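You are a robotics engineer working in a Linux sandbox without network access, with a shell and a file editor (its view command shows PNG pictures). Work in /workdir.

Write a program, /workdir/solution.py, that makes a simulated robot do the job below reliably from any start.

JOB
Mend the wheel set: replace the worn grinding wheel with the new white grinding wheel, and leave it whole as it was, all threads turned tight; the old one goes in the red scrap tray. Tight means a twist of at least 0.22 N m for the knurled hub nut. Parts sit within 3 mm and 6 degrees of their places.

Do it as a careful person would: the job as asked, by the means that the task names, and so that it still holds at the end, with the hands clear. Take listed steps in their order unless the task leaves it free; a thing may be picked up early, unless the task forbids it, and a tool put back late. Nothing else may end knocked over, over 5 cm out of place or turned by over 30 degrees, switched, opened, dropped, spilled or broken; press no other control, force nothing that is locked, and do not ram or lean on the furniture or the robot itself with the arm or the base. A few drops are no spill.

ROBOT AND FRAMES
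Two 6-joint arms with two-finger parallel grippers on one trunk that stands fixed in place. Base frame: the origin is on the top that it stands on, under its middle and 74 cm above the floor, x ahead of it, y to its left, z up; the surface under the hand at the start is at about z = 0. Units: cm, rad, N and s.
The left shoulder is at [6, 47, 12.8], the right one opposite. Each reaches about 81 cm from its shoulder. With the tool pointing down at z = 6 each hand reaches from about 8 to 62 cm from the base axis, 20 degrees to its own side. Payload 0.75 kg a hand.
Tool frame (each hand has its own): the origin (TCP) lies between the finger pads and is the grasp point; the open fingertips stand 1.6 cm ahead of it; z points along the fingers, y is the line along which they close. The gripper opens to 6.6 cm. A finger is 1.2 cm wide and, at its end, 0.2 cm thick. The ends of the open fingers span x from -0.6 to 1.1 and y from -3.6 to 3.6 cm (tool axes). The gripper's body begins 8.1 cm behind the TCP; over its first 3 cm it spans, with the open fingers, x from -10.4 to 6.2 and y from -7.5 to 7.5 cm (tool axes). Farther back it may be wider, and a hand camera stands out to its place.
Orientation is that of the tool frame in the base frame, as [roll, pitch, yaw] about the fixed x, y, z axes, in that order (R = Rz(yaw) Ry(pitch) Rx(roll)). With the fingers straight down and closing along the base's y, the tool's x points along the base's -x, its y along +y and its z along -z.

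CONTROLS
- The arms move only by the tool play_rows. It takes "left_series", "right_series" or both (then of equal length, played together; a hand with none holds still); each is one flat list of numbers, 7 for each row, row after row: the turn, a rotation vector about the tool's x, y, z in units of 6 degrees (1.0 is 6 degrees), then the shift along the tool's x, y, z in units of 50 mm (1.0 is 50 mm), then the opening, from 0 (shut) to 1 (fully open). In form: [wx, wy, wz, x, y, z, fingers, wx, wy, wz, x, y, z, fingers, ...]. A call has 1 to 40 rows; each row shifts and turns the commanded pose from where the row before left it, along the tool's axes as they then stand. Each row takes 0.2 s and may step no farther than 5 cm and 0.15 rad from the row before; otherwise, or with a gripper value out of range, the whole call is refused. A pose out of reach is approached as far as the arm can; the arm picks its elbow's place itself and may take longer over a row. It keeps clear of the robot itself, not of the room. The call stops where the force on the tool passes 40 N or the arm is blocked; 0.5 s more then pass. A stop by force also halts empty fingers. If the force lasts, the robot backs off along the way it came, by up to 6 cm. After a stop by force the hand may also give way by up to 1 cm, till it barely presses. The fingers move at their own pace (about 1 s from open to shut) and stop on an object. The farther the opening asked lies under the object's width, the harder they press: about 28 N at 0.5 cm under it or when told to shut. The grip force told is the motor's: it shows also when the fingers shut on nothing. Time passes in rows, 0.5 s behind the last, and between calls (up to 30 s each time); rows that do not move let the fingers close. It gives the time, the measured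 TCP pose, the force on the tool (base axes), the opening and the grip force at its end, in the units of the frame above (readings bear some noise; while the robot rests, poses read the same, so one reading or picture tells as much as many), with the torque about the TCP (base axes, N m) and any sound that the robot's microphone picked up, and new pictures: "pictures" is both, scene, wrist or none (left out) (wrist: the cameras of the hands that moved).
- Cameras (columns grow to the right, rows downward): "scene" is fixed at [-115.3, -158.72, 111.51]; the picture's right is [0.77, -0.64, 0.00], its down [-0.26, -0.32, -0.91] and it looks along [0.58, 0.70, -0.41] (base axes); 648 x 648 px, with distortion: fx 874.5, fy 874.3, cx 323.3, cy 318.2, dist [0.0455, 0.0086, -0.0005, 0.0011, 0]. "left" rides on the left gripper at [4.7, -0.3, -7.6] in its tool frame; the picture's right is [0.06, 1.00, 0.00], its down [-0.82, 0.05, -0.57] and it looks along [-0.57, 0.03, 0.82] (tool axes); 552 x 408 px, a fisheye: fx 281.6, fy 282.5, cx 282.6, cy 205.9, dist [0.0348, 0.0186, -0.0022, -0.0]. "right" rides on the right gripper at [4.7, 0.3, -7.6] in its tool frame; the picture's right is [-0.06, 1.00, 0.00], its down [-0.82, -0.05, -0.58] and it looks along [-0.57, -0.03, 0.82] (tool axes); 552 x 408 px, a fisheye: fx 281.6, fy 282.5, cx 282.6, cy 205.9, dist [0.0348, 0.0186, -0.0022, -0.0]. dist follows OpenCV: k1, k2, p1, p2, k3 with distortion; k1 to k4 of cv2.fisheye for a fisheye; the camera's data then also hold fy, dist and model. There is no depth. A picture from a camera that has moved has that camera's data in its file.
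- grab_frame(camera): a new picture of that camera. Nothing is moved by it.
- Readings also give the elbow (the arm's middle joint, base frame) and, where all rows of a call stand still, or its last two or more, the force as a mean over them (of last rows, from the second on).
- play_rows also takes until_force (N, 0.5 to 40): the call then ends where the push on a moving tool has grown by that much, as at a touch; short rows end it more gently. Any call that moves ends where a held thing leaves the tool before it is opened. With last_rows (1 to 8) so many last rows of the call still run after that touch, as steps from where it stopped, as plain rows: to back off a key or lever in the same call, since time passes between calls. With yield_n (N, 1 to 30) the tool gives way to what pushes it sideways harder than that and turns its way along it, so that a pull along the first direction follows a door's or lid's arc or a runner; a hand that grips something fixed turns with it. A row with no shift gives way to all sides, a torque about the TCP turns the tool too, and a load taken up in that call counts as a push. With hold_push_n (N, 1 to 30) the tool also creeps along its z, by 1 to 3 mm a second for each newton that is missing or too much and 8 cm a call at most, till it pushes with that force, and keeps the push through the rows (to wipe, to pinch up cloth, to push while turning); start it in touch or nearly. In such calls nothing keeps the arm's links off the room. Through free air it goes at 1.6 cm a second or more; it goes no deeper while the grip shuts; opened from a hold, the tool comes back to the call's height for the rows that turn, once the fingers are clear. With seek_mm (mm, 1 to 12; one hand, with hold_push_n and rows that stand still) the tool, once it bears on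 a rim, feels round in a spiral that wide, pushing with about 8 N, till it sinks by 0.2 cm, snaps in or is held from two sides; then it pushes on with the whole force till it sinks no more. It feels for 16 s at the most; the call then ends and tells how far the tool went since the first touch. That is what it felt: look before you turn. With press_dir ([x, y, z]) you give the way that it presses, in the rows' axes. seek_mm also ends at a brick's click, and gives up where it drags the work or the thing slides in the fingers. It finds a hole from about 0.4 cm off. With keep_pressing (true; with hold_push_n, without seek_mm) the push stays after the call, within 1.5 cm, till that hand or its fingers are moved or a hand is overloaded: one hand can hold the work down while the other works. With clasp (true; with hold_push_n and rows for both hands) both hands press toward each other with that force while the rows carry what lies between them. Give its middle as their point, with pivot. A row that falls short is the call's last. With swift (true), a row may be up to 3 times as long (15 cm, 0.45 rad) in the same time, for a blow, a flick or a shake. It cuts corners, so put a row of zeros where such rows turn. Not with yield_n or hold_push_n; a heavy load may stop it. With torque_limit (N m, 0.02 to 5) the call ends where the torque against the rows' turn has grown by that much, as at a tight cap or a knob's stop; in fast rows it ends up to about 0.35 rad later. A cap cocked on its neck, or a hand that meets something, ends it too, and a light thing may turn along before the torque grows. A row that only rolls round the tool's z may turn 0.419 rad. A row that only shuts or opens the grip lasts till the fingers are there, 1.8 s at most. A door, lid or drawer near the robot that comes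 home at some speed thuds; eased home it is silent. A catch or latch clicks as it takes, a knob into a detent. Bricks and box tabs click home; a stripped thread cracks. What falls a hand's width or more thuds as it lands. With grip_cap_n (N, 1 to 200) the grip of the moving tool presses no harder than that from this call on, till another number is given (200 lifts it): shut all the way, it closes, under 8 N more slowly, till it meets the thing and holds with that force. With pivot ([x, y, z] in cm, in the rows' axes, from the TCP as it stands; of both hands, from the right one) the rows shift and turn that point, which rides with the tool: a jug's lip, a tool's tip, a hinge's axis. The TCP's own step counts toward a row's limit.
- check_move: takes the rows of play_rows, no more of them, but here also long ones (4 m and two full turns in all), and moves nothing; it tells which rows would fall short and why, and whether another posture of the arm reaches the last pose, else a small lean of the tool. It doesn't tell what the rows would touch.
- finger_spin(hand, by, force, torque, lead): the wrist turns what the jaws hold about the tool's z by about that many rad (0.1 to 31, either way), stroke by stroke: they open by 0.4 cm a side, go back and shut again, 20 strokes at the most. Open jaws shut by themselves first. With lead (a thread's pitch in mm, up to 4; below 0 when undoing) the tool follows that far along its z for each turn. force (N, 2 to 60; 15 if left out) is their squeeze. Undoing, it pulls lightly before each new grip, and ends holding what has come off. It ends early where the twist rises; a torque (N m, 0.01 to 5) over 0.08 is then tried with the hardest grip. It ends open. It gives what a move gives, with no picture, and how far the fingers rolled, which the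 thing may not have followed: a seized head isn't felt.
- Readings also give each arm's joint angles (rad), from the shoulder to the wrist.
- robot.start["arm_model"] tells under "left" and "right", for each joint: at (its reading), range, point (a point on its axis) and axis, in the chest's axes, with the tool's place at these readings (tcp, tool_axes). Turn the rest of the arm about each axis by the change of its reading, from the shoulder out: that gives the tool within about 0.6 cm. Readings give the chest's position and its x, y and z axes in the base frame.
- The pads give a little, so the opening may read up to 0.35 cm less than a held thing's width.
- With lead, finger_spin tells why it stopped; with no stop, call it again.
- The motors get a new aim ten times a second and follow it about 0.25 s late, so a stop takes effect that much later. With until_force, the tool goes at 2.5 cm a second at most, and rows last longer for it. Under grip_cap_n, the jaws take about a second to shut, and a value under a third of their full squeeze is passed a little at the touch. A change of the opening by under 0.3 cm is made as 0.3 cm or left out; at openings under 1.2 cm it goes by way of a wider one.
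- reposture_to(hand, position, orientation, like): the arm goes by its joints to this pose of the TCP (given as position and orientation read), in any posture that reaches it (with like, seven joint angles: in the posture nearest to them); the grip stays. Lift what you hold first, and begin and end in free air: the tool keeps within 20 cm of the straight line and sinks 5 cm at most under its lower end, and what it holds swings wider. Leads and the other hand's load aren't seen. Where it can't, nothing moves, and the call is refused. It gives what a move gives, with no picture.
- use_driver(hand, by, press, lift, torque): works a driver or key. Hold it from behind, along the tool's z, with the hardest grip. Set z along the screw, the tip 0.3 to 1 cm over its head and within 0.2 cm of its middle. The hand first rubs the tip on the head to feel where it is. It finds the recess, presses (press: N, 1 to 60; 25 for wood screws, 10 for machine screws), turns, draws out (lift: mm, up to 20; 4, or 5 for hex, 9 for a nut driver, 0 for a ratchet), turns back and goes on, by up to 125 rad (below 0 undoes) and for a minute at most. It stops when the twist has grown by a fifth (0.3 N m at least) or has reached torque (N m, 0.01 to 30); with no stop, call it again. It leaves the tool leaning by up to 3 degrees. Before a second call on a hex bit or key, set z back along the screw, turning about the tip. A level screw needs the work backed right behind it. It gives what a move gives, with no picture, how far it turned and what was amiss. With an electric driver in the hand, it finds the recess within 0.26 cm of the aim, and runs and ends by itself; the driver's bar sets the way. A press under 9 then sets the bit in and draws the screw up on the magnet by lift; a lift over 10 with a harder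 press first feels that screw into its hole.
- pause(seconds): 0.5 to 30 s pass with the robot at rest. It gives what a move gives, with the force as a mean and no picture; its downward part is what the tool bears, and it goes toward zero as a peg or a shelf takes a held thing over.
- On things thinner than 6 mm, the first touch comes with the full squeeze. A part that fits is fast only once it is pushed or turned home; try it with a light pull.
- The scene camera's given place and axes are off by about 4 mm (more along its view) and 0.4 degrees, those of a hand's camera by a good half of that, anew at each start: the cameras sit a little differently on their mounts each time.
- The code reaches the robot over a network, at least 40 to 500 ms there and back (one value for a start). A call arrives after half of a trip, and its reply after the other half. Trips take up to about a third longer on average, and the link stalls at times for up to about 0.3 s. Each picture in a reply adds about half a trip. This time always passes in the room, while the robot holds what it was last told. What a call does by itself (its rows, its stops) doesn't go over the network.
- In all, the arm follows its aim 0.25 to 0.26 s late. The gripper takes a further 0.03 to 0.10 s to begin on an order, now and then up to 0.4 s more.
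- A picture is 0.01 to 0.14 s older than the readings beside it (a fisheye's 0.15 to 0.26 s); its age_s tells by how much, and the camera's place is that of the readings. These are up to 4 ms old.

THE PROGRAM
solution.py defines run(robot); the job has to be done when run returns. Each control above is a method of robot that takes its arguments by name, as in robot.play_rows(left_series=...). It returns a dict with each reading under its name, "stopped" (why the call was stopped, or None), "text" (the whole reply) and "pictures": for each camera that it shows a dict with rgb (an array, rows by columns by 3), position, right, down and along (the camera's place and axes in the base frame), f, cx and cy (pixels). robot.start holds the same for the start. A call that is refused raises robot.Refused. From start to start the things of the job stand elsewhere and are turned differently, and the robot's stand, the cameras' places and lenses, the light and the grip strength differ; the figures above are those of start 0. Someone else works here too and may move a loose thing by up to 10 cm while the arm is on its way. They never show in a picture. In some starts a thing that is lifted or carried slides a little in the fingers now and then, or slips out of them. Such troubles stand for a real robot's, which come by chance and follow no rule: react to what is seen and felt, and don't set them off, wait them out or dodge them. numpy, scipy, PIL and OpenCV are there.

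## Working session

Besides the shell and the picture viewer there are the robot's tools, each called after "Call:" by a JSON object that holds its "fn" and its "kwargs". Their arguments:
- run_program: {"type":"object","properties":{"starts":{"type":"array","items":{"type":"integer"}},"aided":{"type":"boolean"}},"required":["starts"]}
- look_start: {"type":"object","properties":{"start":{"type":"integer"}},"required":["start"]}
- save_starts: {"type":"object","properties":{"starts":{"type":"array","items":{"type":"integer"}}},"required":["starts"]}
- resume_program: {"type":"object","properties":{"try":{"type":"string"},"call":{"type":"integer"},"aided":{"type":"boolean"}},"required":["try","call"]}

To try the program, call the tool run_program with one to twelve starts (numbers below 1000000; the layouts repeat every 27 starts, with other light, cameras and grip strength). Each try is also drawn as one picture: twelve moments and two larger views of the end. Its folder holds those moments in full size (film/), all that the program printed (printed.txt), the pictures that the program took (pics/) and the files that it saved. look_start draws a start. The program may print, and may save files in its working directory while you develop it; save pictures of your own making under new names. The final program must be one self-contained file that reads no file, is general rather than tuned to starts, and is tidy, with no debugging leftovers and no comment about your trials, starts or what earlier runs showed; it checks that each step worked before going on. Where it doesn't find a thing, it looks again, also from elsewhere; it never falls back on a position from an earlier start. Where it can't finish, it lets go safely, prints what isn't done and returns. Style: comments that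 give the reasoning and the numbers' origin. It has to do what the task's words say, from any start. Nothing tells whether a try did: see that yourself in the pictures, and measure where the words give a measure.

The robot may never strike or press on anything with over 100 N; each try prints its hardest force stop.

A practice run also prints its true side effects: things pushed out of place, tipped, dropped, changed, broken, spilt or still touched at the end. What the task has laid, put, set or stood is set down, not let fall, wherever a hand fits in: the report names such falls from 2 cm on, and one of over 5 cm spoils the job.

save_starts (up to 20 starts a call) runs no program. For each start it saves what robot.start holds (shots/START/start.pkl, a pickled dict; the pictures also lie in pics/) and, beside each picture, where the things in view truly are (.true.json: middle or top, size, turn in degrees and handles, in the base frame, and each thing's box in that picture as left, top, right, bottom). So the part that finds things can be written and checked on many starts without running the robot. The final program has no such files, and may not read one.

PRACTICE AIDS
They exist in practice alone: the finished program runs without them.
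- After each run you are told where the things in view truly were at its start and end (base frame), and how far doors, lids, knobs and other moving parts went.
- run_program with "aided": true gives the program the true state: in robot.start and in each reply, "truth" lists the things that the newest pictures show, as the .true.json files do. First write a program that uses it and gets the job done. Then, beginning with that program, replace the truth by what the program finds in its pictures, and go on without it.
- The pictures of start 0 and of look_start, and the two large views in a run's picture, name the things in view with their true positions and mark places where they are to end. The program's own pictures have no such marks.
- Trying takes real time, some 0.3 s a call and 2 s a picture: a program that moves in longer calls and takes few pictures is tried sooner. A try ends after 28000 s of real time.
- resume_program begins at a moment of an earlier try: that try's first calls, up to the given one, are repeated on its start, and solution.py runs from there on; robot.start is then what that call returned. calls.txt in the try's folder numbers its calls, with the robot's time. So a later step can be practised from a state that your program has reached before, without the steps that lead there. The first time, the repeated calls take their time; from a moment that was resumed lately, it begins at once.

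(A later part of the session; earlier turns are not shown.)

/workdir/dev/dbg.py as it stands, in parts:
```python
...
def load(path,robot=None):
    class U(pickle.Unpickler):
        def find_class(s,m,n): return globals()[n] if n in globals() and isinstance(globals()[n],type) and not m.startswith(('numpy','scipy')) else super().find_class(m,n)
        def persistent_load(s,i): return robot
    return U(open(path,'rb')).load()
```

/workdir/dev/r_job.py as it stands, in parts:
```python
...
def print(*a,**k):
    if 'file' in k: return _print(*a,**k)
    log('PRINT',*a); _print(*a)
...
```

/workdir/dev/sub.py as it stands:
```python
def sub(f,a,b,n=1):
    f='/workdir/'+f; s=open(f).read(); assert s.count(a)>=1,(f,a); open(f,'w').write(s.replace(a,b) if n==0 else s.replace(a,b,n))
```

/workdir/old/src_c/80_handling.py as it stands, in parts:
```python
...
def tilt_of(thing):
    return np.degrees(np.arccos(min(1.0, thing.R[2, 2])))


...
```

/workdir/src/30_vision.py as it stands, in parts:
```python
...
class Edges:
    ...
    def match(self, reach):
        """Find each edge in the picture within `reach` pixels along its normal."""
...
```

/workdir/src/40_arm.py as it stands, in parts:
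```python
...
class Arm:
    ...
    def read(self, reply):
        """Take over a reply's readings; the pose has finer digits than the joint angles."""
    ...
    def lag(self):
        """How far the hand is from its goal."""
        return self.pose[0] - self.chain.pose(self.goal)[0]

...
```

```bash
cd /workdir; cat src/80_handling.py src/90_job.py
```

```text
# ---------------------------------------------------------------- moving a part

# The nut's twist in N m as read, which includes up to 0.1 of the wrist's friction: what is aimed at,
# and what is still enough for the 0.22 that is asked.
TIGHT, TIGHT_ENOUGH = 0.5, 0.35


class Handler(Bench):
    """Takes parts and sets them down. A step that fails brings the hand back into free air
    and raises a Mishap."""

    def __init__(self, robot):
        super().__init__(robot)
        self.planner = Planner(self.room)
        self.way = None  # the one that is being followed
        self.watched = []  # views of the present part in the fingers; a further one is taken from elsewhere

    def refind(self, thing, views, reach=13.0):
        """Follow a thing that may have been shifted. Returns whether the views show it."""
        turn = 0.2 if thing.name == "tray" else 0.0
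        step = min(thing.radius / 5, 1.5)
        trials = grid(thing.p, reach, step, thing.p[2], np.unique(turn * np.arange(-4, 5)))
        found, score = self.search(views, thing, trials, step, turn)
        if score < FOUND:
            return False
        thing.p, thing.R = found[:3], about(2, found[3]) @ thing.R
        adjust(views, self.room.things, [([thing], FLAT[:5] + [turn / 2])], reaches=(12, 8, 5, 3, 2))
        return True

    def holds(self, arm):
        """Whether the part is still between the fingers. Notes where that puts it."""
        part, (p, R) = arm.held, arm.pose
        part.p, part.R = p + R @ arm.in_hand[0], R @ arm.in_hand[1]
        if abs(arm.gap - grip_width(part)) > 0.45:
            arm.held, arm.weight = None, 0.0
        return arm.held is not None

    def check_grip(self, way, low=False):
        """Make sure of the part. If it is lost while the hand is `low` at its place, the hand rises."""
        if not self.holds(way.arm):
            if low:
                way.arm.fingers(way.arm.gap if way.part.is_wheel else FULL_GAP)
                way.arm.glide(way.laden[0], step=0.8)
            raise Mishap(f"the {way.part.name} is not in the fingers")

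    def measure_grip(self, way, views):
        """See how the part sits in the fingers, since it shifts there as it is gripped and carried."""
        self.check_grip(way)
        arm, part, things = way.arm, way.part, self.room.things
        p, R = arm.pose
        if part.is_wheel:
            trials = grid(np.zeros(3), 3.0, 0.5, 0)
            trials[:, :3] = part.p + trials[:, :3] @ part.R.T
            found, score = self.search(views, part, trials, 0.5)
            if score < FOUND:
                raise Mishap(f"the {part.name} does not show in the fingers")
            part.p = found[:3]
            adjust(views, things, [([part], [0.5, 0.5, 0.2, 0.05, 0.05, 0])], slack=(0.15, 0.004))
        else:
            # A ring may have turned about the line between the pads, so the fit starts from several tilts.
            pads, start, fits = p + 0.8 * R[:, 2], (part.p, part.R), []
            for tilt in (0.0, -0.2, 0.2, -0.4, 0.4):
                turn = from_rotvec(tilt * R[:, 1])
                part.p, part.R = pads + turn @ (start[0] - pads), turn @ start[1]
                edges, = adjust(views, things, [([part], [0.4, 0.4, 0.3, 0.08, 0.08, 0])], reaches=(20, 12, 8, 5, 3))
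                fits.append((edges.weight[edges.thing == things.index(part)].mean() * (1 - abs(tilt) / 3), part.p, part.R))
            _, part.p, part.R = max(fits, key=lambda fit: fit[0])
            # Shading on a ring's walls feigns a tilt of 2 degrees, so only a larger one is believed.
            if part.R[:, 2] @ start[1][:, 2] > np.cos(np.radians(4)):
                part.R = start[1]
                adjust(views, things, [([part], [0.4, 0.4, 0.3, 0, 0, 0])], reaches=(5, 3))
        arm.in_hand = R.T @ (part.p - p), R.T @ part.R

    def pick_up(self, way):
        """Take a part and lift it clear. Returns False, with nothing touched, if it has been shifted."""
        self.way, arm, part = way, way.arm, way.part
        self.go_home(self.room.other(arm))
        self.travel(arm, way.q[-1])
        if part.on is not self.hub:
            if not self.refind(part, [arm.look()]):
                raise Mishap(f"the {part.name} is not where it was")
            if np.linalg.norm(part.p - way.place) > 1.0:
                return False
        way.place = part.p
        way.lay_out()
        if not arm.allows(arm.line(way.empty[::-1] + way.laden[::-1]), way.gap):
            raise Mishap(f"the robot will not let its hand go to the {part.name} that way")
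        self.reach_in(way)
        if threaded(part, part.on):
            self.unscrew(way)
        self.lift(way)
        return True

    def reach_in(self, way):
        arm, (p, R) = way.arm, way.laden[-1]
        if way.gap < FULL_GAP:
            arm.fingers(way.gap)
        # Stop short first: beside a wheel's rim, or with the fingertips just over a ring. Then put
        # the tips in by only so much that a finger which lands on the part doesn't press hard.
        near = way.empty[-2::-1] if way.part.is_wheel else [(p + (way.part.height + 0.3) * UP, R)]
        poses = list(zip(*between(near + [(p, R)], 0.4, 0.025)))
        first = next(i for i, pose in enumerate(poses) if np.linalg.norm(pose[0] - poses[0][0]) > 1.3)
        arm.settle(poses[0])
        if not (arm.ease(*poses[1:first + 1]) and arm.ease(*poses[first:])):
            arm.glide(*near[::-1], way.empty[-1], step=0.8)
            raise Mishap(f"the fingers did not get round the {way.part.name}")
        arm.settle()

    def lift(self, way):
        arm, part = way.arm, way.part
        if part.is_wheel and part.on is not self.hub:
            arm.weight = 0.3 * WHEEL_WEIGHT  # the lower finger tips the wheel up as it closes
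            arm.fingers(1.5, rows=5)
        arm.fingers(0.0)
        arm.held, arm.in_hand = part, way.in_hand
        if self.holds(arm):
            arm.weight = WHEEL_WEIGHT if part.is_wheel else 0.0
            # On the spindle a short pull first, and then one of 4 cm at a time, shows a jam before it is forced.
            poses = list(zip(*between(way.laden[::-1], 0.4, 0.02)))[1:]
            stages = np.r_[0, 3, np.arange(9, len(poses) - 3, 10 if part.on is self.hub else 99), len(poses)]
            for first, last in zip(stages, stages[1:]):
                risen = arm.ease(*poses[first:last], give=0.8)
                self.check_grip(way, low=True)
                if not risen:
                    arm.ease(way.laden[-1])
                    break
            else:
                part.on = None
                return
        part.p, part.R = way.place, np.eye(3)
        self.let_go(way)
        raise Mishap(f"the {part.name} did not come up")

    def let_go(self, way):
        """Open the fingers, at a wheel so slowly that the lower one lets it down, and draw back."""
        arm = way.arm
        arm.held, arm.weight = None, 0.4 * arm.weight
        arm.fingers(way.gap, rows=int(1.5 * max(way.gap - arm.gap, 0)) + 1 if way.part.is_wheel else 1)
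        arm.weight = 0.0
        if way.part.is_wheel:
            arm.glide(*way.empty[:-1], step=0.45, turn=0.04)
        arm.glide(way.empty[-1])

    def watch(self, way):
        """Views of the part in the fingers and of its place. A hand sees a ring that it holds from
        above, but a wheel only edge on, so there the other hand has to look."""
        arm, part = way.arm, way.part
        if not part.is_wheel:
            return [arm.look()]
        arm.rest()
        arm.claim = way.q
        try:
            views = self.look_at(self.room.other(arm), part.p - 3 * UP, (26, 34, 42),
                                 [part] + self.room.group(way.on), self.watched)
        finally:
            arm.claim = None
        self.watched += views
        return views

    def carry(self, on, place):
        """Bring the held part over its place, following a rest or tray that has been shifted.

        Returns the way to set it down and the views taken there."""
        arm, part = self.way.arm, self.way.part
        for _ in range(4):
            self.go_home(self.room.other(arm))
            way = self.planner.onward(self.way, on, place)
            if way is None:
                raise Mishap(f"no way was found to carry the {part.name} to its place")
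            self.way, path = way, self.planner.carry(way, arm.goal)
            if not arm.allows(np.vstack([path[::3], way.q]), way.gap):
                raise Mishap(f"the robot will not let its hand carry the {part.name} that way")
            stopped = arm.play(path)
            self.check_grip(way)
            if stopped:
                raise Mishap(f"the {arm.side} arm was stopped: {stopped}")
            views = self.watch(way)
            self.measure_grip(way, views)
            if on is not None and on.name in ("rest", "tray"):
                if not self.refind(on, views):
                    raise Mishap(f"the {on.name} is not where it was")
                place = place_on(part, on)
            if np.linalg.norm(place - way.place) < 1.5:
                way.place = place
                return way, views
        raise Mishap(f"the {on.name} does not stay in its place")

    def lower(self, way, views):
        """Bring the held part down to its seat. Where it catches, lift it, look again and try anew."""
        for _ in range(3):
            way.lay_out(way.arm.in_hand)
            down = self.descend(way)
            self.check_grip(way, low=True)
            if down:
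                return
            way.arm.ease(way.laden[0])
            way.arm.rest()
            self.measure_grip(way, [views[0].arm.look()])
        raise Mishap(f"the {way.part.name} does not go down to its seat")

    def descend(self, way):
        arm, (top, _), (p, R) = way.arm, way.laden[0], way.laden[-1]
        # On the spindle a part can catch on the tip and on the step under the thread.
        levels = [top + (foot - OVER_SPINDLE) * UP for foot in (SPINDLE_TIP, SPINDLE_STEP)
                  if way.on is self.hub and foot > way.place[2]]
        if arm.glide(((levels + [p])[0] + 1.2 * UP, R)):
            return False
        self.check_grip(way, low=True)
        arm.settle(within=0.17 if levels else 0.3)
        for level in levels:
            for width in (0.3, 0.5):
                passed = arm.wriggle(level + 0.15 * UP, level - 0.7 * UP, R, width)
                self.check_grip(way, low=True)
                if passed:
                    break
            else:
                return False
        if not levels:
            arm.weight *= 0.6  # the wheel's far side is borne from here on
        return arm.ease((p, R), give=0.55)

    def set_down(self, on, place):
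        """Carry the held part to its place, set it down there and see that it stays."""
        way, views = self.carry(on, place)
        arm, part, place = way.arm, way.part, way.place
        self.lower(way, views)
        part.p, part.R, part.on = place, np.eye(3), on
        tight = True
        if threaded(part, on):
            arm.held = None
            tight = self.screw_on(arm)
            part.p = place = self.hub.p + SEATS["nut"] * UP
        self.let_go(way)
        if not tight:
            raise Mishap("the nut did not run down its thread and tighten")
        if not self.refind(part, [views[0].arm.look()], reach=4.0):
            raise Mishap(f"the {part.name} does not show at its place")
        if np.linalg.norm(part.p - place) > {"hub": 0.5, "rest": 1.0, "tray": 3.5}.get(on and on.name, 2.0):
            raise Mishap(f"the {part.name} is not on its seat")
        if on is self.hub:
            part.p = place

    def grip_nut(self, arm, spin):
        """Take a new grip on the nut with the wrist turned to an end of its range."""
        arm.fingers(6.2)
        arm.roll(spin)
        # At this height the fingers have the nut wherever it is on its 6 mm of thread.
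        p = self.hub.p + from_above(Thing("nut", UP), SEATS["nut"])[0]
        arm.settle((p, axes(-UP, arm.pose[1][:, 0])), within=0.2)
        arm.fingers(0.0)

    def unscrew(self, way):
        """The nut has 4 to 4.6 turns of thread; six strokes make 5.4 turns."""
        arm, spin = way.arm, way.arm.spin
        for _ in range(6):
            self.grip_nut(arm, STROKE)
            arm.roll(-STROKE)
        arm.fingers(FULL_GAP)
        arm.roll(spin)
        way.place = way.part.p = place_on(way.part, self.hub)
        way.lay_out()
        arm.settle(way.laden[-1])

    def screw_on(self, arm):
        """Run the nut down under a light push and tighten it in small steps.

        Returns whether it got tight, and no earlier than at the end of its thread."""
        spin, turns, twist = arm.spin, 0.0, 0.0
        for _ in range(9):
            self.grip_nut(arm, -STROKE)
            p, R = arm.chain.pose(arm.goal)
            arm.glide((p - 0.25 * UP, R))
            if arm.roll(STROKE, torque_limit=0.3):
                for _ in range(12):
                    if twist < TIGHT and arm.spin < STROKE:
                        arm.roll(arm.spin + 0.06)
                        twist = max(twist, arm.twist)
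            turns += (arm.spin + STROKE) / (2 * np.pi)
            if twist > TIGHT_ENOUGH:
                break
        arm.fingers(FULL_GAP)
        arm.roll(spin)
        return twist > TIGHT_ENOUGH and turns > 3.3


# ---------------------------------------------------------------- the job

class Job(Handler):
    """Takes the wheel set apart down to the worn wheel and builds it up again on the white one."""

    def __init__(self, robot):
        super().__init__(robot)
        self.to_do = [(name, "aside") for name in ("nut", "collar", "flange")]
        self.to_do += [("pink wheel", "rest"), ("spacer", "aside"), ("worn wheel", "tray")]
        self.to_do += [(name, "hub") for name in ("white wheel", "spacer", "pink wheel", "flange", "collar", "nut")]
        self.rest = self.swept = None

    def prepare(self):
        """Find everything, and make sure that the wheels can be moved before anything is undone."""
        self.survey()
        most = 0.0
        for rest in self.room.named("rest"):
            if self.room.group(rest) == [rest]:
                least, swept = self.planner.rehearse(rest)
                if least > most:
                    most, self.rest, self.swept = least, rest, swept
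        if not most:
            raise Trouble("the wheels cannot be moved without touching something")

    def destination(self, part, where):
        """What a part is to lie on, and the place of its foot."""
        if where == "aside":
            waiting = [np.r_[self.rest.p + 2 * UP, 7.8]] * (self.room.group(self.rest) == [self.rest])
            return self.planner.parking(part, np.vstack([self.swept] + waiting))
        on = self.rest if where == "rest" else self.room.named(where)[0]
        return on, place_on(part, on)

    def lying_places(self, part, step):
        """Where a part may have come to lie: what it would be on, and trials for a Search there."""
        yield None, grid(self.hub.p, 45, step, 0)
        yield self.hub, grid(self.hub.p, 0, 1, [SEATS[part.name], SPINDLE_STEP, SPINDLE_TIP])
        for thing in self.room.things:
            if thing is not part and thing.name in ("tray", "rest", *SEATS):
                reach = thing.radius if thing.is_wheel or thing.name == "tray" else 1.5
                yield thing, grid(thing.p, reach, step, place_on(part, thing)[2])

    def locate(self, part):
        """Search for a part that has slipped or been shifted: first where it was, then all round."""
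        room, last, views = self.room, part.p * [1, 1, 0], []
        step = min(part.radius / 5, 1.0)
        arms = sorted(self.arms, key=lambda arm: np.linalg.norm(arm.pose[0] - last))
        for attempt in range(10):
            target = last if attempt < 4 else self.hub.p + 20 * heading(2.4 * attempt)
            arm = arms[attempt % 2]
            self.go_home(room.other(arm))
            views += self.look_at(arm, target + 4 * UP, (30, 40), room.group(self.hub), views)
            if len(views) < 2:  # it takes two views to tell a height
                continue
            finds, part.R = [], np.eye(3)
            for part.on, trials in self.lying_places(part, step):
                finds.append((*self.search(views, part, trials, step), part.on))
            found, score, part.on = max(finds, key=lambda find: find[1])
            if score >= FOUND:
                part.p = found[:3]
                self.refind(part, views, reach=1.0)
                return
        raise Trouble(f"the {part.name} is lost")

    def bring(self, part, where):
        """Move a part to its destination, trying again by other ways after each mishap."""
        self.planner.failed, self.watched, goal = [], [], None
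        for _ in range(8):
            self.way = self.way if any(arm.held for arm in self.arms) else None
            try:
                if self.way is None:
                    goal = self.destination(part, where)
                    ways = self.planner.plan(part, *goal)
                    if ways is None:
                        raise Mishap(f"no way was found to move the {part.name}")
                    self.origin = part.on, part.p
                    if not self.pick_up(ways[0]):
                        continue
                return self.set_down(*goal)
            except Mishap as mishap:
                print(f"Trying again, since {mishap}.")
                self.planner.failed += [self.way] * (self.way is not None)
            if not any(arm.held for arm in self.arms):
                self.locate(part)
                if self.has_arrived(part, where):
                    return
        raise Trouble(f"the {part.name} could not be brought to its place")

    def has_arrived(self, part, where):
        """Whether a part lies where it is wanted; the nut also has to be tightened there."""
        if part.on is None or part.on.name != where or part.name == "nut":
            return False
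        miss = part.p - place_on(part, part.on)
        return abs(miss[2]) < 0.3 and np.linalg.norm(miss) < (4.0 if where == "tray" else 1.0)

    def work(self):
        self.prepare()
        while self.to_do:
            name, where = self.to_do[0]
            self.bring(self.room.named(name)[0], where)
            self.to_do.pop(0)

    def withdraw(self):
        """Put down whatever is still held, and take the hands away."""
        for arm in self.arms:
            if arm.held:
                try:
                    self.set_down(*self.origin)
                except (Trouble, self.robot.Refused):
                    self.put_down_here(arm)
        for arm in self.arms:
            self.go_home(arm)

    def put_down_here(self, arm):
        """The last resort: lower the hand till the part rests on something, let go and draw back."""
        p, R = arm.chain.pose(arm.goal)
        for z in np.arange(p[2], 1.5, -0.8):
            if arm.held and not arm.ease((np.r_[p[:2], z], R)):
                break
        arm.held, arm.weight = None, 0.0
        arm.fingers(FULL_GAP, rows=8)
        back = arm.pose[0] - 5 * R[:, 2]
        arm.glide((back, R), (np.r_[back[:2], p[2]], R), step=0.8)


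def run(robot):
    job = Job(robot)
    for stage in (job.work, job.withdraw):
        try:
            stage()
        except (Trouble, robot.Refused) as trouble:
            print(f"Stopped, since {trouble}.")
    for name, where in job.to_do:
        print(f"Not done: the {name} has still to be put {'aside' if where == 'aside' else 'on the ' + where}.")
    if not job.to_do:
        print("The white wheel is on, the nut is tight and the worn wheel lies in the scrap tray.")
```

```bash
cd /workdir; cat dev/dbg.py dev/r_job.py dev/build.sh dev/sub.py; cat runs/027_start19/log.txt | cut -c1-250 | head -70
```

```text
import pickle, os, time, threading, sys, types, traceback
T0=time.time(); ALARM=[600]
def _watch():
    while time.time()-T0<ALARM[0]: threading.Event().wait(2)
    log('WATCHDOG'); os._exit(3)
threading.Thread(target=_watch,daemon=True).start()
np.set_printoptions(precision=2, suppress=True, linewidth=190)
NAMES={'pink grinding wheel':'pink wheel','white grinding wheel':'white wheel','worn grinding wheel':'worn wheel','steel flange':'flange','brass thrust collar':'collar','knurled hub nut':'nut','green wheel spacer':'spacer','wheel rest':'rest','red scrap tray':'tray','leaflet':'leaflet'}
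SPY=[None]
def log(*a):
    with open('log.txt','a') as f: print(*(['#%d %.0fs'%(SPY[0].n,SPY[0].t)] if SPY[0] else []),*a,file=f)
class Spy:
    """counts calls, keeps the newest truth"""
    def __init__(s,robot,n=0): s.r=robot; s.start=robot.start; s.Refused=robot.Refused; s.n=n; s.truth=robot.start.get('truth',[]); s.t=0; SPY[0]=s; s.aided='truth' in robot.start; s.last={}; s.call=None
    def __getattr__(s,name):
        def f(**kw):
            try: d=getattr(s.r,name)(**kw)
            except s.Refused as e: log('REFUSED',name,str(e)[:300]); raise
            s.n+=1; s.call=(name,kw)
            if d.get('truth'):
                s.truth=d['truth']
                for t in s.truth:
                    if 'centre' not in t: continue
                    old=s.last.setdefault(t['name'],[]); c=np.array(t['centre'])
                    if t['name']!='wheel rest': del old[:-1]
                    if not old or min(np.linalg.norm(c-o) for o in old)>0.25:
                        if old and (t['name'] not in NAMES or NAMES[t['name']] in('rest','tray','leaflet') or c[2]<5): log('      TRUTH',t['name'],old[-1],'->',c,t.get('tilt'))
                        old.append(c)
            s.t=d.get('time_s',s.t)
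            extra=[l for l in d['text'].split('\n') if not l.startswith(('left_','right_','chest','time_s','taken','left joints','right joints','truth'))]
            if extra or d['stopped']: log('   %s'%(name),d['stopped'] or '',[e[:400] for e in extra if e not in str(d['stopped'])])
            return d
        return f
def true_of(spy,name):
    return [t for t in spy.truth if NAMES.get(t['name'])==name]
def versus(thing):
    """estimate minus truth"""
    ts=true_of(SPY[0],thing.name)
    if not ts: return '%s %s (no truth)'%(thing.name,thing.p)
    c=thing.p+thing.R[:,2]*(thing.height/2); t=min(ts,key=lambda t:np.linalg.norm(np.array(t['centre'])[:2]-c[:2]))
    return '%s %s err %s tilt %.1f/%s'%(thing.name,thing.p,c-t['centre'],np.degrees(np.arccos(min(1,thing.R[2,2]))),t.get('tilt'))
def draw(view,edges=None,k=1):
    im=cv2.resize(view.picture['rgb'][:,:,::-1],None,fx=k,fy=k,interpolation=cv2.INTER_CUBIC)
    if edges is not None:
        for (u,v),w in zip(edges.target-edges.miss[:,None]*edges.normal,edges.weight): cv2.circle(im,(int((u+.5)*k),int((v+.5)*k)),int(k>1),(0,255,0) if w>0.08 else (0,0,255),-1)
    return im
def boot():
    m=types.ModuleType(__name__); m.__dict__.update(globals()); sys.modules[__name__]=m
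class P(pickle.Pickler):
    def persistent_id(s,o): return 'robot' if isinstance(o,Spy) else None
def save(o,tag):
    f=open(tag+'.pkl','wb'); P(f).dump((o,SPY[0].n)); f.close(); log('saved',tag)
def load(path,robot=None):
    class U(pickle.Unpickler):
        def find_class(s,m,n): return globals()[n] if n in globals() and isinstance(globals()[n],type) and not m.startswith(('numpy','scipy')) else super().find_class(m,n)
        def persistent_load(s,i): return robot
    return U(open(path,'rb')).load()

def wrapm(cls,name,before=None,after=None):
    f=getattr(cls,name)
    def g(s,*a,**k):
        if before: before(s,*a,**k)
        r=f(s,*a,**k)
        if after: after(s,r,*a,**k)
        return r
    setattr(cls,name,g)
SHIFT=[np.zeros(3)]; LAST={}; NP=[0]
def fresh():
    if SPY[0].aided: SPY[0].grab_frame(camera='scene')
def vs(thing):
    ts=true_of(SPY[0],thing.name)
    if not ts: return '%s %s (no truth)'%(thing.name,thing.p)
    c=thing.p+thing.R[:,2]*(thing.height/2 if thing.name!='rest' else 2.3)-SHIFT[0]; t=min(ts,key=lambda t:np.linalg.norm(np.array(t['centre'])[:2]-c[:2]))
    return '%s %s err %s tilt %.1f/%s true %s'%(thing.name,thing.p,c-t['centre'],tilt_of(thing),t.get('tilt'),t['centre'])
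def shot(tag,views,things):
    for v in views:
        e=Edges(v,things); e.match(2); e.miss=((e.target-e.uv)*e.normal).sum(1); e.weight=e.score*(np.abs(e.miss)<1.2)
        NP[0]+=1; cv2.imwrite('v%02d_%s.jpg'%(NP[0],tag.replace(' ','')),draw(v,e))
        pickle.dump((v.picture,v.q,v.arm.side,v.arm.gap,[(t.name,t.p,t.R) for t in things],SPY[0].truth),open('v%02d.pkl'%NP[0],'wb'))
REC=[]
def held(arm):
    ts=true_of(SPY[0],arm.held.name) if arm.held else []
    return 'true %s tilt %s'%(ts[0]['centre']-(JOB[0].hub.p-SHIFT[0]),ts[0]['tilt']) if ts else ''
JOB=[None]
def hooks():
    wrapm(Bench,'search',after=lambda s,r,views,thing,*a:log('  search',thing.name,len(views),r[0],round(r[1],2)))
    wrapm(Arm,'ease',after=lambda s,r,*a,**k:log('  ease',s.side,r,'z %.2f'%s.pose[0][2],'lag',s.lag,'gap',s.gap,held(s)))
    wrapm(Arm,'read',after=lambda s,r,reply:REC.append(dict(side=s.side,n=SPY[0].n,t=SPY[0].t,q=s.q.copy(),goal=getattr(s,'goal',s.q).copy(),rub=getattr(s,'rubbing',np.zeros(6)).copy(),weight=getattr(s,'weight',0),aim=getattr(s,'aim',None),call=SPY[0].call,stopped=reply.get('stopped'),held=getattr(getattr(s,'held',None),'name',None),F=reply[s.side+'_wrist_force'],M=reply[s.side+'_moment'],stack=[f.name for f in traceback.extract_stack()[-9:-2] if f.name!='g'])))
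    wrapm(Arm,'roll',after=lambda s,r,to,**k:log('  roll %.2f -> %.2f'%(to,s.chain.sign*s.q[5]),'twist',s.twist,'lag',s.lag,'gap',s.gap))
    wrapm(Handler,'refind',after=lambda s,r,t,views,**k:(log('  refind',r,vs(t)),shot('refind '+t.name,views,s.room.things)))
    wrapm(Handler,'measure_grip',after=lambda s,r,w,views:(log('  grip',w.arm.in_hand[0],np.degrees(w.arm.in_hand[1][:,2]),vs(w.part),'slack',views[0].slack[:3]),shot('grip '+w.part.name,views,s.room.things)))
    wrapm(Handler,'pick_up',before=lambda s,w:log('PICK',w.part.name,w.arm.side,'bearing %.0f roll %.0f clear %.1f'%(np.degrees(w.bearing),np.degrees(w.roll),w.clearance),w.q[-1]))
    wrapm(Handler,'lower',before=lambda s,w,v:log('LOWER',w.part.name,w.place,'bearing %.0f clear %.1f'%(np.degrees(w.bearing),w.clearance),w.q[-1]))
    wrapm(Handler,'screw_on',after=lambda s,r,w:log('SCREWED',r))
    wrapm(Arm,'wriggle',after=lambda s,r,h,l,R,w:log('  wriggle',w,r,'z %.2f'%s.pose[0][2],'lag',s.lag,'gap',s.gap,held(s)))
    wrapm(Job,'locate',before=lambda s,p:(fresh(),log('LOCATE',vs(p))),after=lambda s,r,p:log('LOCATED',vs(p),p.on and p.on.name))
    wrapm(Job,'bring',before=lambda s,p,w:save((s,SHIFT[0]),'s%02d'%(12-len(s.to_do))))
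    def prepared(job,r):
        t=true_of(SPY[0],'nut')
        if t: SHIFT[0]=(job.hub.p-t[0]['centre'])*[1,1,0]
        log('SHIFT',SHIFT[0],'cpu',time.process_time())
    wrapm(Job,'prepare',after=prepared)
    wrapm(Job,'withdraw',before=lambda s:log('WITHDRAW',s.to_do))
_run=run; _print=print
def print(*a,**k):
    if 'file' in k: return _print(*a,**k)
    log('PRINT',*a); _print(*a)
def run(robot):
    global Job
    boot(); ALARM[0]=2600; hooks(); _J=Job
    spy=Spy(robot)
    if RESUME:
        (job,SHIFT[0]),spy.n=load(RESUME,spy); _J.prepare=lambda s:None
    else: job=Job(spy)
    JOB[0]=job
    try:
        for stage in (job.work, job.withdraw):
            try: stage()
            except (Trouble, robot.Refused) as trouble: log('STOPPED',trouble,traceback.format_exc())
    except Exception: log('CRASH',traceback.format_exc())
    pickle.dump(REC,open('rec.pkl','wb'))
    log('END',job.to_do,'cpu',time.process_time(),'wall',time.time()-T0)
RESUME=None
#!/bin/sh
# usage: build.sh [extra files]
cd /workdir; cat src/*.py "$@" > solution.py; python3 -m py_compile solution.py
def sub(f,a,b,n=1):
    f='/workdir/'+f; s=open(f).read(); assert s.count(a)>=1,(f,a); open(f,'w').write(s.replace(a,b) if n==0 else s.replace(a,b,n))
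#4 6s   search pink wheel 1 [11.45  3.52 10.7   0.  ] 0.78
#6 8s       TRUTH wheel rest [ 11.  -28.5   2.3] -> [ 15.7 -15.6   2.3] 0
#7 11s       TRUTH wheel rest [ 15.7 -15.6   2.3] -> [ -3.  -13.5   2.3] 0
#51 100s   search leaflet 12 [-14.16   3.68  -0.     3.07] 0.95
#51 100s   search tray 12 [ 9.14 23.8   0.    1.8 ] 0.83
#51 100s   search white wheel 12 [ 15.78 -15.47   3.4    0.  ] 0.87
#51 100s   search rest 12 [ -2.96 -13.35   0.     0.  ] 0.88
#51 100s   search rest 12 [ 11.   -28.13   0.     0.  ] 0.79
#51 100s   search rest 12 [ 41.94 -17.12   0.     0.  ] 0.49
#51 100s SHIFT [ 0.24  0.1  -0.  ] cpu 39.120291885
#51 100s saved s00
#51 100s PICK nut left bearing 30 roll 0 clear 2.1 [ 1.43  0.31  1.23 -0.    1.62 -1.19]
#53 133s    check_move  ['every row is in reach']
#57 140s   ease left True z 17.93 lag [-0.16  0.    0.11] gap 6.6 
#58 141s   ease left False z 17.55 lag [-0.13 -0.03  0.5 ] gap 6.6 
#59 143s PRINT Trying again, since the fingers did not get round the nut.
#60 143s CRASH Traceback (most recent call last):
  File "solution.py", line 1922, in run
    try: stage()
         ~~~~~^^
  File "solution.py", line 1766, in work
    self.bring(self.room.named(name)[0], where)
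    ~~~~~~~~~~^^^^^^^^^^^^^^^^^^^^^^^^^^^^^^^^^
  File "solution.py", line 1867, in g
    r=f(s,*a,**k)
  File "solution.py", line 1750, in bring
    self.locate(part)
    ~~~~~~~~~~~^^^^^^
  File "solution.py", line 1866, in g
    if before: before(s,*a,**k)
               ~~~~~~^^^^^^^^^^
  File "solution.py", line 1900, in <lambda>
    wrapm(Job,'locate',before=lambda s,p:(fresh(),log('LOCATE',vs(p))),after=lambda s,r,p:log('LOCATED',vs(p),p.on and p.on.name))
                                                               ~~^^^
  File "solution.py", line 1878, in vs
    return '%s %s err %s tilt %.1f/%s true %s'%(thing.name,thing.p,c-t['centre'],tilt_of(thing),t.get('tilt'),t['centre'])
                                                                                 ^^^^^^^
NameError: name 'tilt_of' is not defined

#60 143s END [('nut', 'aside'), ('collar', 'aside'), ('flange', 'aside'), ('pink wheel', 'rest'), ('spacer', 'aside'), ('worn wheel', 'tray'), ('white wheel', 'hub'), ('spacer', 'hub'), ('pink wheel', 'hub'), ('flange', 'hub'), ('collar', 'hub'), ('n
```

```bash
cd /workdir; export OMP_NUM_THREADS=1 OPENBLAS_NUM_THREADS=1
python3 - <<'E'
exec(open('dev/sub.py').read())
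sub('dev/r_job.py','tilt_of(thing)','np.degrees(np.arccos(min(1,thing.R[2,2])))')
import pickle,numpy as np
np.set_printoptions(precision=1,suppress=True,linewidth=200)
for s in (19,1):
  R=pickle.load(open(f'runs/027_start{s}/rec.pkl','rb'))
  for r in R:
    if r['n']>=52 and r['n']<64: print(r['n'],r['side'],r['t'],'miss',1000*(r['q']-r['goal']),'rub',r['rub'],'goal',np.round(r['goal'],3).tolist(),'F',r['F'],r['stack'][-3:])
E
cat runs/027_start1/log.txt | cut -c1-220 | head -70
```

```text
52 left 133.1 miss [ 0.8  3.  -7.2 -4.5  4.7  1.4] rub [ 1.  1. -1. -1. -1. -1.] goal [1.426, 0.312, 1.233, -0.004, 1.619, -1.185] F [-1.9, 12.4, -4.3] ['pick_up', 'travel', 'swing']
54 left 134.8 miss [ 0.9  4.2 -1.1 -4.2 -0.4 -1.8] rub [ 1.   0.9  1.  -1.  -1.  -1. ] goal [1.427, 0.312, 1.264, -0.004, 1.589, -1.185] F [0.3, -2.9, 4.7] ['glide', 'play', 'send']
55 left 136.2 miss [ 1.3  4.6 -0.1 -2.8  1.1 -1.5] rub [ 0.7 -0.5  1.   0.4 -0.9 -0.4] goal [1.427, 0.312, 1.264, -0.004, 1.589, -1.185] F [0.4, -2.9, -1.1] ['settle', 'play', 'send']
56 left 137.7 miss [ 1.6 -1.9  0.8  2.8 -1.4 -1.3] rub [ 0.3 -1.   1.   1.  -1.   0.1] goal [1.427, 0.312, 1.264, -0.004, 1.589, -1.185] F [1.7, -13.7, 3.0] ['settle', 'play', 'send']
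57 left 139.5 miss [ 0.9 -5.   3.8  5.8 -4.2 -1.8] rub [ 0.3 -0.4  1.   1.  -1.   0.1] goal [1.427, 0.314, 1.312, -0.004, 1.539, -1.185] F [1.2, -10.2, 3.7] ['glide', 'play', 'send']
58 left 141.1 miss [ 0.8 -7.1 -6.   4.8  4.6 -1.9] rub [ 0.3  0.3  1.   1.  -1.   0.1] goal [1.427, 0.316, 1.335, -0.004, 1.514, -1.185] F [0.9, -3.2, 4.0] ['glide', 'play', 'send']
59 left 143.1 miss [ 1.  -6.1  7.3  4.  -6.1 -1.8] rub [ 0.3 -0.9 -1.   1.   1.   0.1] goal [1.426, 0.312, 1.233, -0.004, 1.619, -1.185] F [-0.1, 0.2, -5.3] ['glide', 'play', 'send']
53 left 136.9 miss [ 1.3  1.9  2.8  3.  -5.9 -2.7] rub [ 1.   0.9  1.   1.  -1.  -1. ] goal [1.43, 0.308, 1.27, 0.007, 1.567, -0.161] F [0.6, -3.4, 3.5] ['glide', 'play', 'send']
54 left 138.3 miss [ 0.9  2.   2.2  2.8  6.5 -2.9] rub [ 0.6  0.3  0.1  0.   1.  -0.1] goal [1.43, 0.308, 1.27, 0.007, 1.567, -0.161] F [-0.4, 2.3, -1.5] ['settle', 'play', 'send']
55 left 139.7 miss [ 0.8  1.9  1.9 -2.1 -4.   1.5] rub [ 0.3 -0.3 -0.7 -0.9 -1.   0.9] goal [1.43, 0.308, 1.27, 0.007, 1.567, -0.161] F [0.3, 0.3, -3.3] ['settle', 'play', 'send']
56 left 141.4 miss [ 1.  -0.6  1.7 -3.6 -6.   0.9] rub [ 0.3  0.3  1.  -0.9 -1.   0.8] goal [1.43, 0.31, 1.318, 0.007, 1.517, -0.161] F [-0.1, -6.1, 3.9] ['glide', 'play', 'send']
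57 left 142.9 miss [ 1.2  3.  -5.2 -4.3  3.2  1.2] rub [ 0.3  1.   1.  -0.9 -1.   0.8] goal [1.431, 0.312, 1.34, 0.007, 1.492, -0.161] F [0.0, -2.2, 4.3] ['glide', 'play', 'send']
58 left 144.6 miss [-0.2  2.3  2.4 -0.1  0.1  0.4] rub [0. 0. 0. 0. 0. 0.] goal [1.431, 0.312, 1.34, 0.007, 1.492, -0.161] F [0.2, -1.0, -1.3] ['fingers', 'play', 'send']
59 left 146.9 miss [-0.1  2.2  1.3 -3.3  0.6 12.8] rub [0. 0. 0. 0. 0. 0.] goal [1.431, 0.312, 1.34, 0.007, 1.492, -2.85] F [0.1, 0.3, -2.7] ['grip_nut', 'roll', 'send']
60 left 148.1 miss [ 0.   2.   1.2 -3.4  0.8  0.7] rub [-0. -0.  0.  0. -0.  1.] goal [1.431, 0.312, 1.34, 0.007, 1.492, -2.837] F [0.1, -1.4, -0.6] ['glide', 'play', 'send']
61 left 149.8 miss [ 1.5  2.6 -0.1 -1.4  0.9  2.1] rub [0. 0. 0. 0. 0. 0.] goal [1.431, 0.312, 1.34, 0.007, 1.492, -2.837] F [-1.0, 1.8, -0.3] ['fingers', 'play', 'send']
62 left 153.7 miss [  0.9   0.   -0.7  -2.2   2.  -17.3] rub [0. 0. 0. 0. 0. 0.] goal [1.431, 0.312, 1.34, 0.007, 1.492, 2.85] F [-1.5, 0.0, 0.1] ['unscrew', 'roll', 'send']
63 left 155.1 miss [ 0.9 -0.4 -0.1 -2.1  1.8 -3.3] rub [0. 0. 0. 0. 0. 0.] goal [1.431, 0.312, 1.34, 0.007, 1.492, 2.85] F [0.0, -3.2, 0.8] ['fingers', 'play', 'send']
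#1 0s       TRUTH wheel rest [ 30.  -16.8   2.3] -> [ 11.  -28.5   2.3] 0
#1 0s       TRUTH wheel rest [ 11.  -28.5   2.3] -> [ -3.  -13.5   2.3] 0
#5 8s   search pink wheel 1 [11.72  2.45 10.7   0.  ] 0.78
#50 103s   search leaflet 12 [-9.87  1.67 -0.    3.18] 0.92
#50 103s   search tray 12 [23.63 24.74  0.    1.78] 0.84
#50 103s   search white wheel 12 [ 29.99 -16.64   3.4    0.  ] 0.79
#50 103s   search rest 12 [ 10.94 -28.12   0.     0.  ] 0.9
#50 103s   search rest 12 [ -2.98 -13.11   0.     0.  ] 0.85
#50 103s   search rest 12 [ 37.34 -17.92   0.     0.  ] 0.57
#50 103s SHIFT [ 0.04  0.2  -0.  ] cpu 38.082348139
#50 103s saved s00
#50 103s PICK nut left bearing 90 roll 0 clear 2.1 [ 1.43  0.31  1.24  0.01  1.6  -0.16]
#52 135s    check_move  ['every row is in reach']
#56 141s   ease left True z 17.79 lag [ 0.04 -0.08 -0.03] gap 6.61 
#57 143s   ease left True z 17.07 lag [ 0.04 -0.06  0.02] gap 6.61 
#59 147s   roll 2.85 -> 2.84 twist 0.0 lag [ 0.06  0.04 -0.14] gap 6.19
#62 154s   roll -2.85 -> -2.83 twist 0.05 lag [-0.    0.03  0.02] gap 4.86
#64 159s   roll 2.85 -> 2.84 twist 0.04 lag [-0.02 -0.05  0.05] gap 6.16
#67 166s   roll -2.85 -> -2.84 twist 0.04 lag [-0.01 -0.09  0.18] gap 4.94
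#69 172s   roll 2.85 -> 2.84 twist 0.03 lag [-0.01 -0.06  0.19] gap 6.23
#73 180s   roll -2.85 -> -2.84 twist 0.04 lag [-0.02 -0.03  0.1 ] gap 4.86
#75 186s   roll 2.85 -> 2.83 twist 0.01 lag [ 0.02 -0.02  0.13] gap 6.16
#78 193s   roll -2.85 -> -2.84 twist 0.02 lag [-0.02 -0.06  0.22] gap 4.94
#80 198s   roll 2.85 -> 2.83 twist 0.04 lag [ 0.03 -0.08  0.19] gap 6.23
#84 206s   roll -2.85 -> -2.84 twist 0.01 lag [ 0.02 -0.04  0.1 ] gap 4.9
#86 212s   roll 2.85 -> 2.83 twist 0.01 lag [ 0.06 -0.02  0.11] gap 6.23
#89 219s   roll -2.85 -> -2.84 twist 0.01 lag [ 0.04 -0.01  0.13] gap 4.9
#91 223s   roll 0.16 -> 0.15 twist 0.03 lag [-0.01  0.06  0.14] gap 6.61
#94 228s   ease left True z 18.49 lag [ 0.02  0.07 -0.27] gap 4.86 true [ 0.   0.  17.7] tilt 0
#95 229s   ease left True z 20.05 lag [ 0.03  0.06 -0.2 ] gap 4.86 true [ 0.   0.  19.2] tilt 0
#96 229s    check_move  ['every row is in reach']
#99 234s CRASH Traceback (most recent call last):
  File "solution.py", line 1922, in run
    try: stage()
         ~~~~~^^
  File "solution.py", line 1766, in work
    self.bring(self.room.named(name)[0], where)
    ~~~~~~~~~~^^^^^^^^^^^^^^^^^^^^^^^^^^^^^^^^^
  File "solution.py", line 1867, in g
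    r=f(s,*a,**k)
  File "solution.py", line 1745, in bring
    return self.set_down(*goal)
           ~~~~~~~~~~~~~^^^^^^^
  File "solution.py", line 1606, in set_down
    way, views = self.carry(on, place)
                 ~~~~~~~~~~^^^^^^^^^^^
  File "solution.py", line 1560, in carry
    self.measure_grip(way, views)
    ~~~~~~~~~~~~~~~~~^^^^^^^^^^^^
  File "solution.py", line 1868, in g
    if after: after(s,r,*a,**k)
              ~~~~~^^^^^^^^^^^^
  File "solution.py", line 1895, in <lambda>
    wrapm(Handler,'measure_grip',after=lambda s,r,w,views:(log('  grip',w.arm.in_hand[0],np.degrees(w.arm.in_hand[1][:,2]),vs(w.part),'slack',views[0].slack[:3]),shot('grip '+w.part.name,views,s.room.things)))
                                                                                                                           ~~^^^^^^^^
  File "solution.py", line 1878, in vs
    return '%s %s err %s tilt %.1f/%s true %s'%(thing.name,thing.p,c-t['centre'],tilt_of(thing),t.get('tilt'),t['centre'])
                                                                                 ^^^^^^^
NameError: name 'tilt_of' is not defined

#99 234s END [('nut', 'aside'), ('collar', 'aside'), ('flange', 'aside'), ('pink wheel', 'rest'), ('spacer', 'aside'), ('worn wheel', 'tray'), ('white wheel', 'hub'), ('spacer', 'hub'), ('pink wheel', 'hub'), ('flange', 
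```

```bash
cd /workdir; export OMP_NUM_THREADS=1 OPENBLAS_NUM_THREADS=1
python3 - <<'E'
import pickle,numpy as np,glob
np.set_printoptions(precision=1,suppress=True,linewidth=200)
print(glob.glob('runs/02[3-6]*/rec.pkl'))
E
grep -h "ease\|wriggle" runs/02[45]*/log.txt | grep False | head -30; nproc; free -g
```

```text
['runs/025_start1/rec.pkl', 'runs/025_start6/rec.pkl', 'runs/025_start7/rec.pkl', 'runs/025_start4/rec.pkl']
#286 493s   ease left False z 15.33 lag [ 0.03 -0.01  0.66] gap 1.28
#296 506s   ease left False z 15.24 lag [-0.07 -0.05  0.57] gap 1.28
#309 522s   ease left False z 15.41 lag [-0.05 -0.1   0.76] gap 1.28
#322 538s   ease left False z 15.43 lag [-0.1  -0.09  0.8 ] gap 1.28
#366 603s   ease right False z 17.06 lag [-0.01  0.01  0.52] gap 5.72
#270 478s   ease left False z 16.89 lag [-0.01 -0.03  0.5 ] gap 1.29
#285 562s   ease left False z 6.30 lag [ 0.2  -0.02 -1.02] gap 1.29 true [ 17.9 -19.6   4.7] tilt 14
#298 589s   ease left False z 6.23 lag [ 0.09  0.01 -1.09] gap 1.29 true [ 18.  -19.7   4.7] tilt 14
#313 618s   ease left False z 6.17 lag [ 0.01 -0.06 -1.15] gap 1.29 true [ 18.  -19.8   4.6] tilt 14
#332 653s   ease left False z 6.23 lag [ 0.03  0.16 -1.09] gap 1.29 true [ 18.  -19.8   4.6] tilt 14
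#350 687s   ease left False z 6.45 lag [ 0.15  0.05 -0.87] gap 1.29 true [ 17.9 -19.9   4.7] tilt 16
#296 474s   ease left False z 15.05 lag [-0.08 -0.01  0.52] gap 1.29 true [-0.1  0.  15.3] tilt 1
#306 486s   ease left False z 15.09 lag [-0.01 -0.02  0.52] gap 1.29 true [-0.1  0.  15.2] tilt 1
#316 498s   ease left False z 15.28 lag [-0.01 -0.01  0.75] gap 1.29 true [ 0.1 -0.2 15.5] tilt 1
#325 510s   ease left False z 15.12 lag [-0.02 -0.06  0.55] gap 1.29 true [ 0.   0.1 15.3] tilt 1
#337 524s   ease left False z 15.14 lag [0.24 0.07 0.52] gap 1.29 true [ 0.   0.  15.3] tilt 1
#482 719s   ease right False z 16.69 lag [ 0.14 -0.14  0.55] gap 4.42 true [ 0.1  0.  15.4] tilt 0
#492 732s   ease right False z 16.69 lag [-0.05 -0.    0.56] gap 4.42 true [-0.1  0.1 15.4] tilt 0
#499 741s   ease right False z 16.69 lag [0.03 0.03 0.59] gap 4.42 true [ 0.1 -0.1 15.4] tilt 0
#512 757s   ease right False z 16.63 lag [-0.07 -0.25  0.52] gap 4.42 true [ 0.   0.1 15.4] tilt 0
#520 767s   ease right False z 16.73 lag [ 0.1  -0.    0.58] gap 4.42 true [-0.1 -0.1 15.4] tilt 0
#526 776s   ease right False z 16.75 lag [-0.09 -0.03  0.63] gap 4.42 true [ 0.1  0.  15.4] tilt 0
#539 791s   ease right False z 18.40 lag [0.   0.02 0.52] gap 4.42 true [-0.3  0.3 17.1] tilt 1
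#553 806s   ease right False z 16.64 lag [-0.01  0.01  0.53] gap 4.42 true [-0.1  0.1 15.4] tilt 0
#564 820s   ease right False z 16.72 lag [ 0.12 -0.04  0.49] gap 4.42 true [ 0.1  0.1 15.4] tilt 1
#571 830s   ease right False z 16.61 lag [0.01 0.14 0.45] gap 4.42 true [ 0.   0.  15.3] tilt 0
#578 839s   ease right False z 16.84 lag [-0.12 -0.04  0.73] gap 4.42 true [-0.1  0.3 15.6] tilt 1
#591 854s   ease right False z 16.69 lag [ 0.11 -0.01  0.51] gap 4.42 true [-0.1  0.  15.4] tilt 1
#602 868s   ease right False z 16.71 lag [-0.09 -0.01  0.57] gap 4.42 true [ 0.1  0.1 15.4] tilt 1
#612 880s   ease right False z 16.79 lag [ 0.06 -0.03  0.65] gap 4.34 true [-0.1  0.2 15.4] tilt 3
1
               total        used        free      shared  buff/cache   available
Mem:               3           0           3           0           0           3
Swap:              0           0           0
```

```bash
cd /workdir; export OMP_NUM_THREADS=1 OPENBLAS_NUM_THREADS=1
python3 - <<'E'
import pickle,numpy as np,glob,re
np.set_printoptions(precision=1,suppress=True,linewidth=200)
for f in sorted(glob.glob('runs/025*/rec.pkl')):
    R={r['n']:r for r in pickle.load(open(f,'rb'))}
    print(f)
    for l in open(f.replace('rec.pkl','log.txt')):
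        m=re.match(r'#(\d+) .*ease (\w+) (\w+) z (\S+) lag \[(.*?)\]',l)
        if m:
            n=int(m[1]); r=R.get(n); lag=np.array(m[5].split(),float)
            if r and (m[3]=='False' or abs(lag[2])>0.25): print(n,m[3],m[4],lag,'F',r['F'],r['weight'],r['held'],r['stack'][-5:-3])
E
```

```text
runs/025_start1/rec.pkl
139 True 16.24 [ 0.1  0.  -0.4] F [-0.2, -1.4, -8.5] 0.0 collar ['<genexpr>', 'ease']
227 True 11.65 [ 0.1 -0.1 -0.3] F [2.0, -4.4, -8.8] 0.0 spacer ['<genexpr>', 'ease']
228 True 13.98 [ 0.1 -0.1 -0.3] F [0.9, -1.3, -8.2] 0.0 spacer ['<genexpr>', 'ease']
229 True 17.94 [ 0.  -0.  -0.3] F [0.6, 1.4, -7.3] 0.0 spacer ['<genexpr>', 'ease']
285 False 6.30 [ 0.2 -0.  -1. ] F [14.8, -17.6, -12.7] 5.0 white wheel ['<genexpr>', 'ease']
286 True 6.55 [ 0.3 -0.1  0.4] F [-3.7, 4.5, -0.5] 5.0 white wheel ['lift', 'ease']
298 False 6.23 [ 0.1  0.  -1.1] F [12.2, -15.8, -12.1] 5.0 white wheel ['<genexpr>', 'ease']
313 False 6.17 [ 0.  -0.1 -1.1] F [12.1, -14.9, -11.9] 5.0 white wheel ['<genexpr>', 'ease']
326 True 6.42 [ 0.2 -0.1  0.3] F [-5.3, 7.5, 3.2] 0.0 None ['reach_in', 'ease']
332 False 6.23 [ 0.   0.2 -1.1] F [2.1, -3.2, -9.4] 5.0 white wheel ['<genexpr>', 'ease']
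350 False 6.45 [ 0.1  0.1 -0.9] F [12.1, -15.6, -10.0] 5.0 white wheel ['<genexpr>', 'ease']
351 True 6.40 [0.1 0.  0.3] F [-11.1, 12.2, 0.3] 5.0 white wheel ['lift', 'ease']
runs/025_start4/rec.pkl
135 True 16.06 [-0.1 -0.1  0.3] F [3.0, 14.6, 4.0] 0.0 None ['reach_in', 'ease']
139 True 16.96 [0.  0.  0.3] F [-1.6, -9.5, -5.7] 0.0 collar ['<genexpr>', 'ease']
140 True 19.94 [ 0.1  0.1 -0.3] F [-2.4, -16.0, -7.0] 0.0 collar ['<genexpr>', 'ease']
160 True 14.80 [-0.  -0.  -0.3] F [-0.4, -0.1, -8.0] 0.0 flange ['<genexpr>', 'ease']
296 False 15.05 [-0.1 -0.   0.5] F [1.5, -1.2, 4.5] 5.0 white wheel ['descend', 'ease']
306 False 15.09 [-0.  -0.   0.5] F [1.3, -2.9, 3.3] 5.0 white wheel ['descend', 'ease']
316 False 15.28 [-0.  -0.   0.8] F [-0.5, 3.3, 5.8] 5.0 white wheel ['descend', 'ease']
325 False 15.12 [-0.  -0.1  0.6] F [1.9, -2.8, 4.6] 5.0 white wheel ['descend', 'ease']
337 False 15.14 [0.2 0.1 0.5] F [-0.6, 3.5, 5.2] 5.0 white wheel ['descend', 'ease']
437 True 2.59 [ 0.  -0.  -0.5] F [-0.3, -0.7, -7.3] 0.0 flange ['<genexpr>', 'ease']
438 True 4.88 [ 0.  -0.  -0.5] F [-1.2, -0.8, -7.6] 0.0 flange ['<genexpr>', 'ease']
439 True 8.09 [ 0.   0.  -0.3] F [0.7, 1.9, -7.1] 0.0 flange ['<genexpr>', 'ease']
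451 True 14.34 [-0.   0.   0.3] F [0.5, 7.0, 2.4] 0.0 flange ['descend', 'ease']
482 False 16.69 [ 0.1 -0.1  0.6] F [1.1, 15.6, 5.4] 0.0 collar ['descend', 'ease']
492 False 16.69 [-0.1 -0.   0.6] F [3.3, 14.5, 6.2] 0.0 collar ['descend', 'ease']
499 False 16.69 [0.  0.  0.6] F [1.8, 15.9, 6.1] 0.0 collar ['descend', 'ease']
511 True 17.56 [-0.1 -0.  -0.3] F [3.2, 18.0, 3.1] 0.0 collar ['descend', 'ease']
512 False 16.63 [-0.1 -0.2  0.5] F [0.3, 12.8, 7.6] 0.0 collar ['descend', 'ease']
513 True 20.04 [-0.  -0.1 -0.3] F [-2.8, -15.8, -8.0] 0.0 collar ['lower', 'ease']
520 False 16.73 [ 0.1 -0.   0.6] F [4.0, 15.7, 6.2] 0.0 collar ['descend', 'ease']
526 False 16.75 [-0.1 -0.   0.6] F [0.8, 14.4, 7.1] 0.0 collar ['descend', 'ease']
539 False 18.40 [0.  0.  0.5] F [2.6, 16.2, 5.9] 0.0 collar ['descend', 'ease']
553 False 16.64 [-0.   0.   0.5] F [3.7, 14.9, 6.3] 0.0 collar ['descend', 'ease']
564 False 16.72 [ 0.1 -0.   0.5] F [1.8, 14.8, 6.6] 0.0 collar ['descend', 'ease']
571 False 16.61 [0.  0.1 0.5] F [2.8, 16.6, 3.7] 0.0 collar ['descend', 'ease']
578 False 16.84 [-0.1 -0.   0.7] F [1.8, 13.1, 6.7] 0.0 collar ['descend', 'ease']
591 False 16.69 [ 0.1 -0.   0.5] F [3.5, 17.2, 5.9] 0.0 collar ['descend', 'ease']
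602 False 16.71 [-0.1 -0.   0.6] F [1.9, 13.9, 4.1] 0.0 collar ['descend', 'ease']
612 False 16.79 [ 0.1 -0.   0.7] F [2.6, 15.3, 6.6] 0.0 collar ['descend', 'ease']
625 False 17.40 [ 0.  -0.1  0.7] F [2.9, 9.7, 5.2] 0.0 collar ['descend', 'ease']
636 False 17.17 [0.  0.1 1.3] F [1.3, 14.9, 10.2] 0.0 collar ['descend', 'ease']
643 False 18.55 [-0.2 -0.   0.9] F [1.1, 14.0, 4.5] 0.0 collar ['descend', 'ease']
652 False 17.26 [ 0.  -0.1  1.4] F [0.0, 9.3, 7.8] 0.0 collar ['descend', 'ease']
658 True 16.55 [0.2 0.1 0.3] F [0.9, 0.5, 1.6] 0.0 collar ['descend', 'ease']
676 True 2.79 [-0.  -0.1 -0.3] F [0.0, -1.0, -7.4] 0.0 nut ['<genexpr>', 'ease']
677 True 5.05 [-0.  -0.1 -0.3] F [-0.4, -1.1, -7.0] 0.0 nut ['<genexpr>', 'ease']
691 True 18.30 [ 0.  -0.   0.3] F [2.5, 17.1, 4.4] 0.0 nut ['descend', 'ease']
runs/025_start6/rec.pkl
123 True 19.97 [-0.   0.  -0.3] F [0.2, -0.4, -7.4] 0.0 collar ['<genexpr>', 'ease']
145 True 14.81 [-0.   0.1 -0.3] F [-0.5, 2.1, -9.1] 0.0 flange ['<genexpr>', 'ease']
146 True 17.00 [ 0.1  0.  -0.5] F [-0.1, 0.5, -8.7] 0.0 flange ['<genexpr>', 'ease']
147 True 19.74 [ 0.   0.1 -0.5] F [0.1, 0.8, -7.8] 0.0 flange ['<genexpr>', 'ease']
runs/025_start7/rec.pkl
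```

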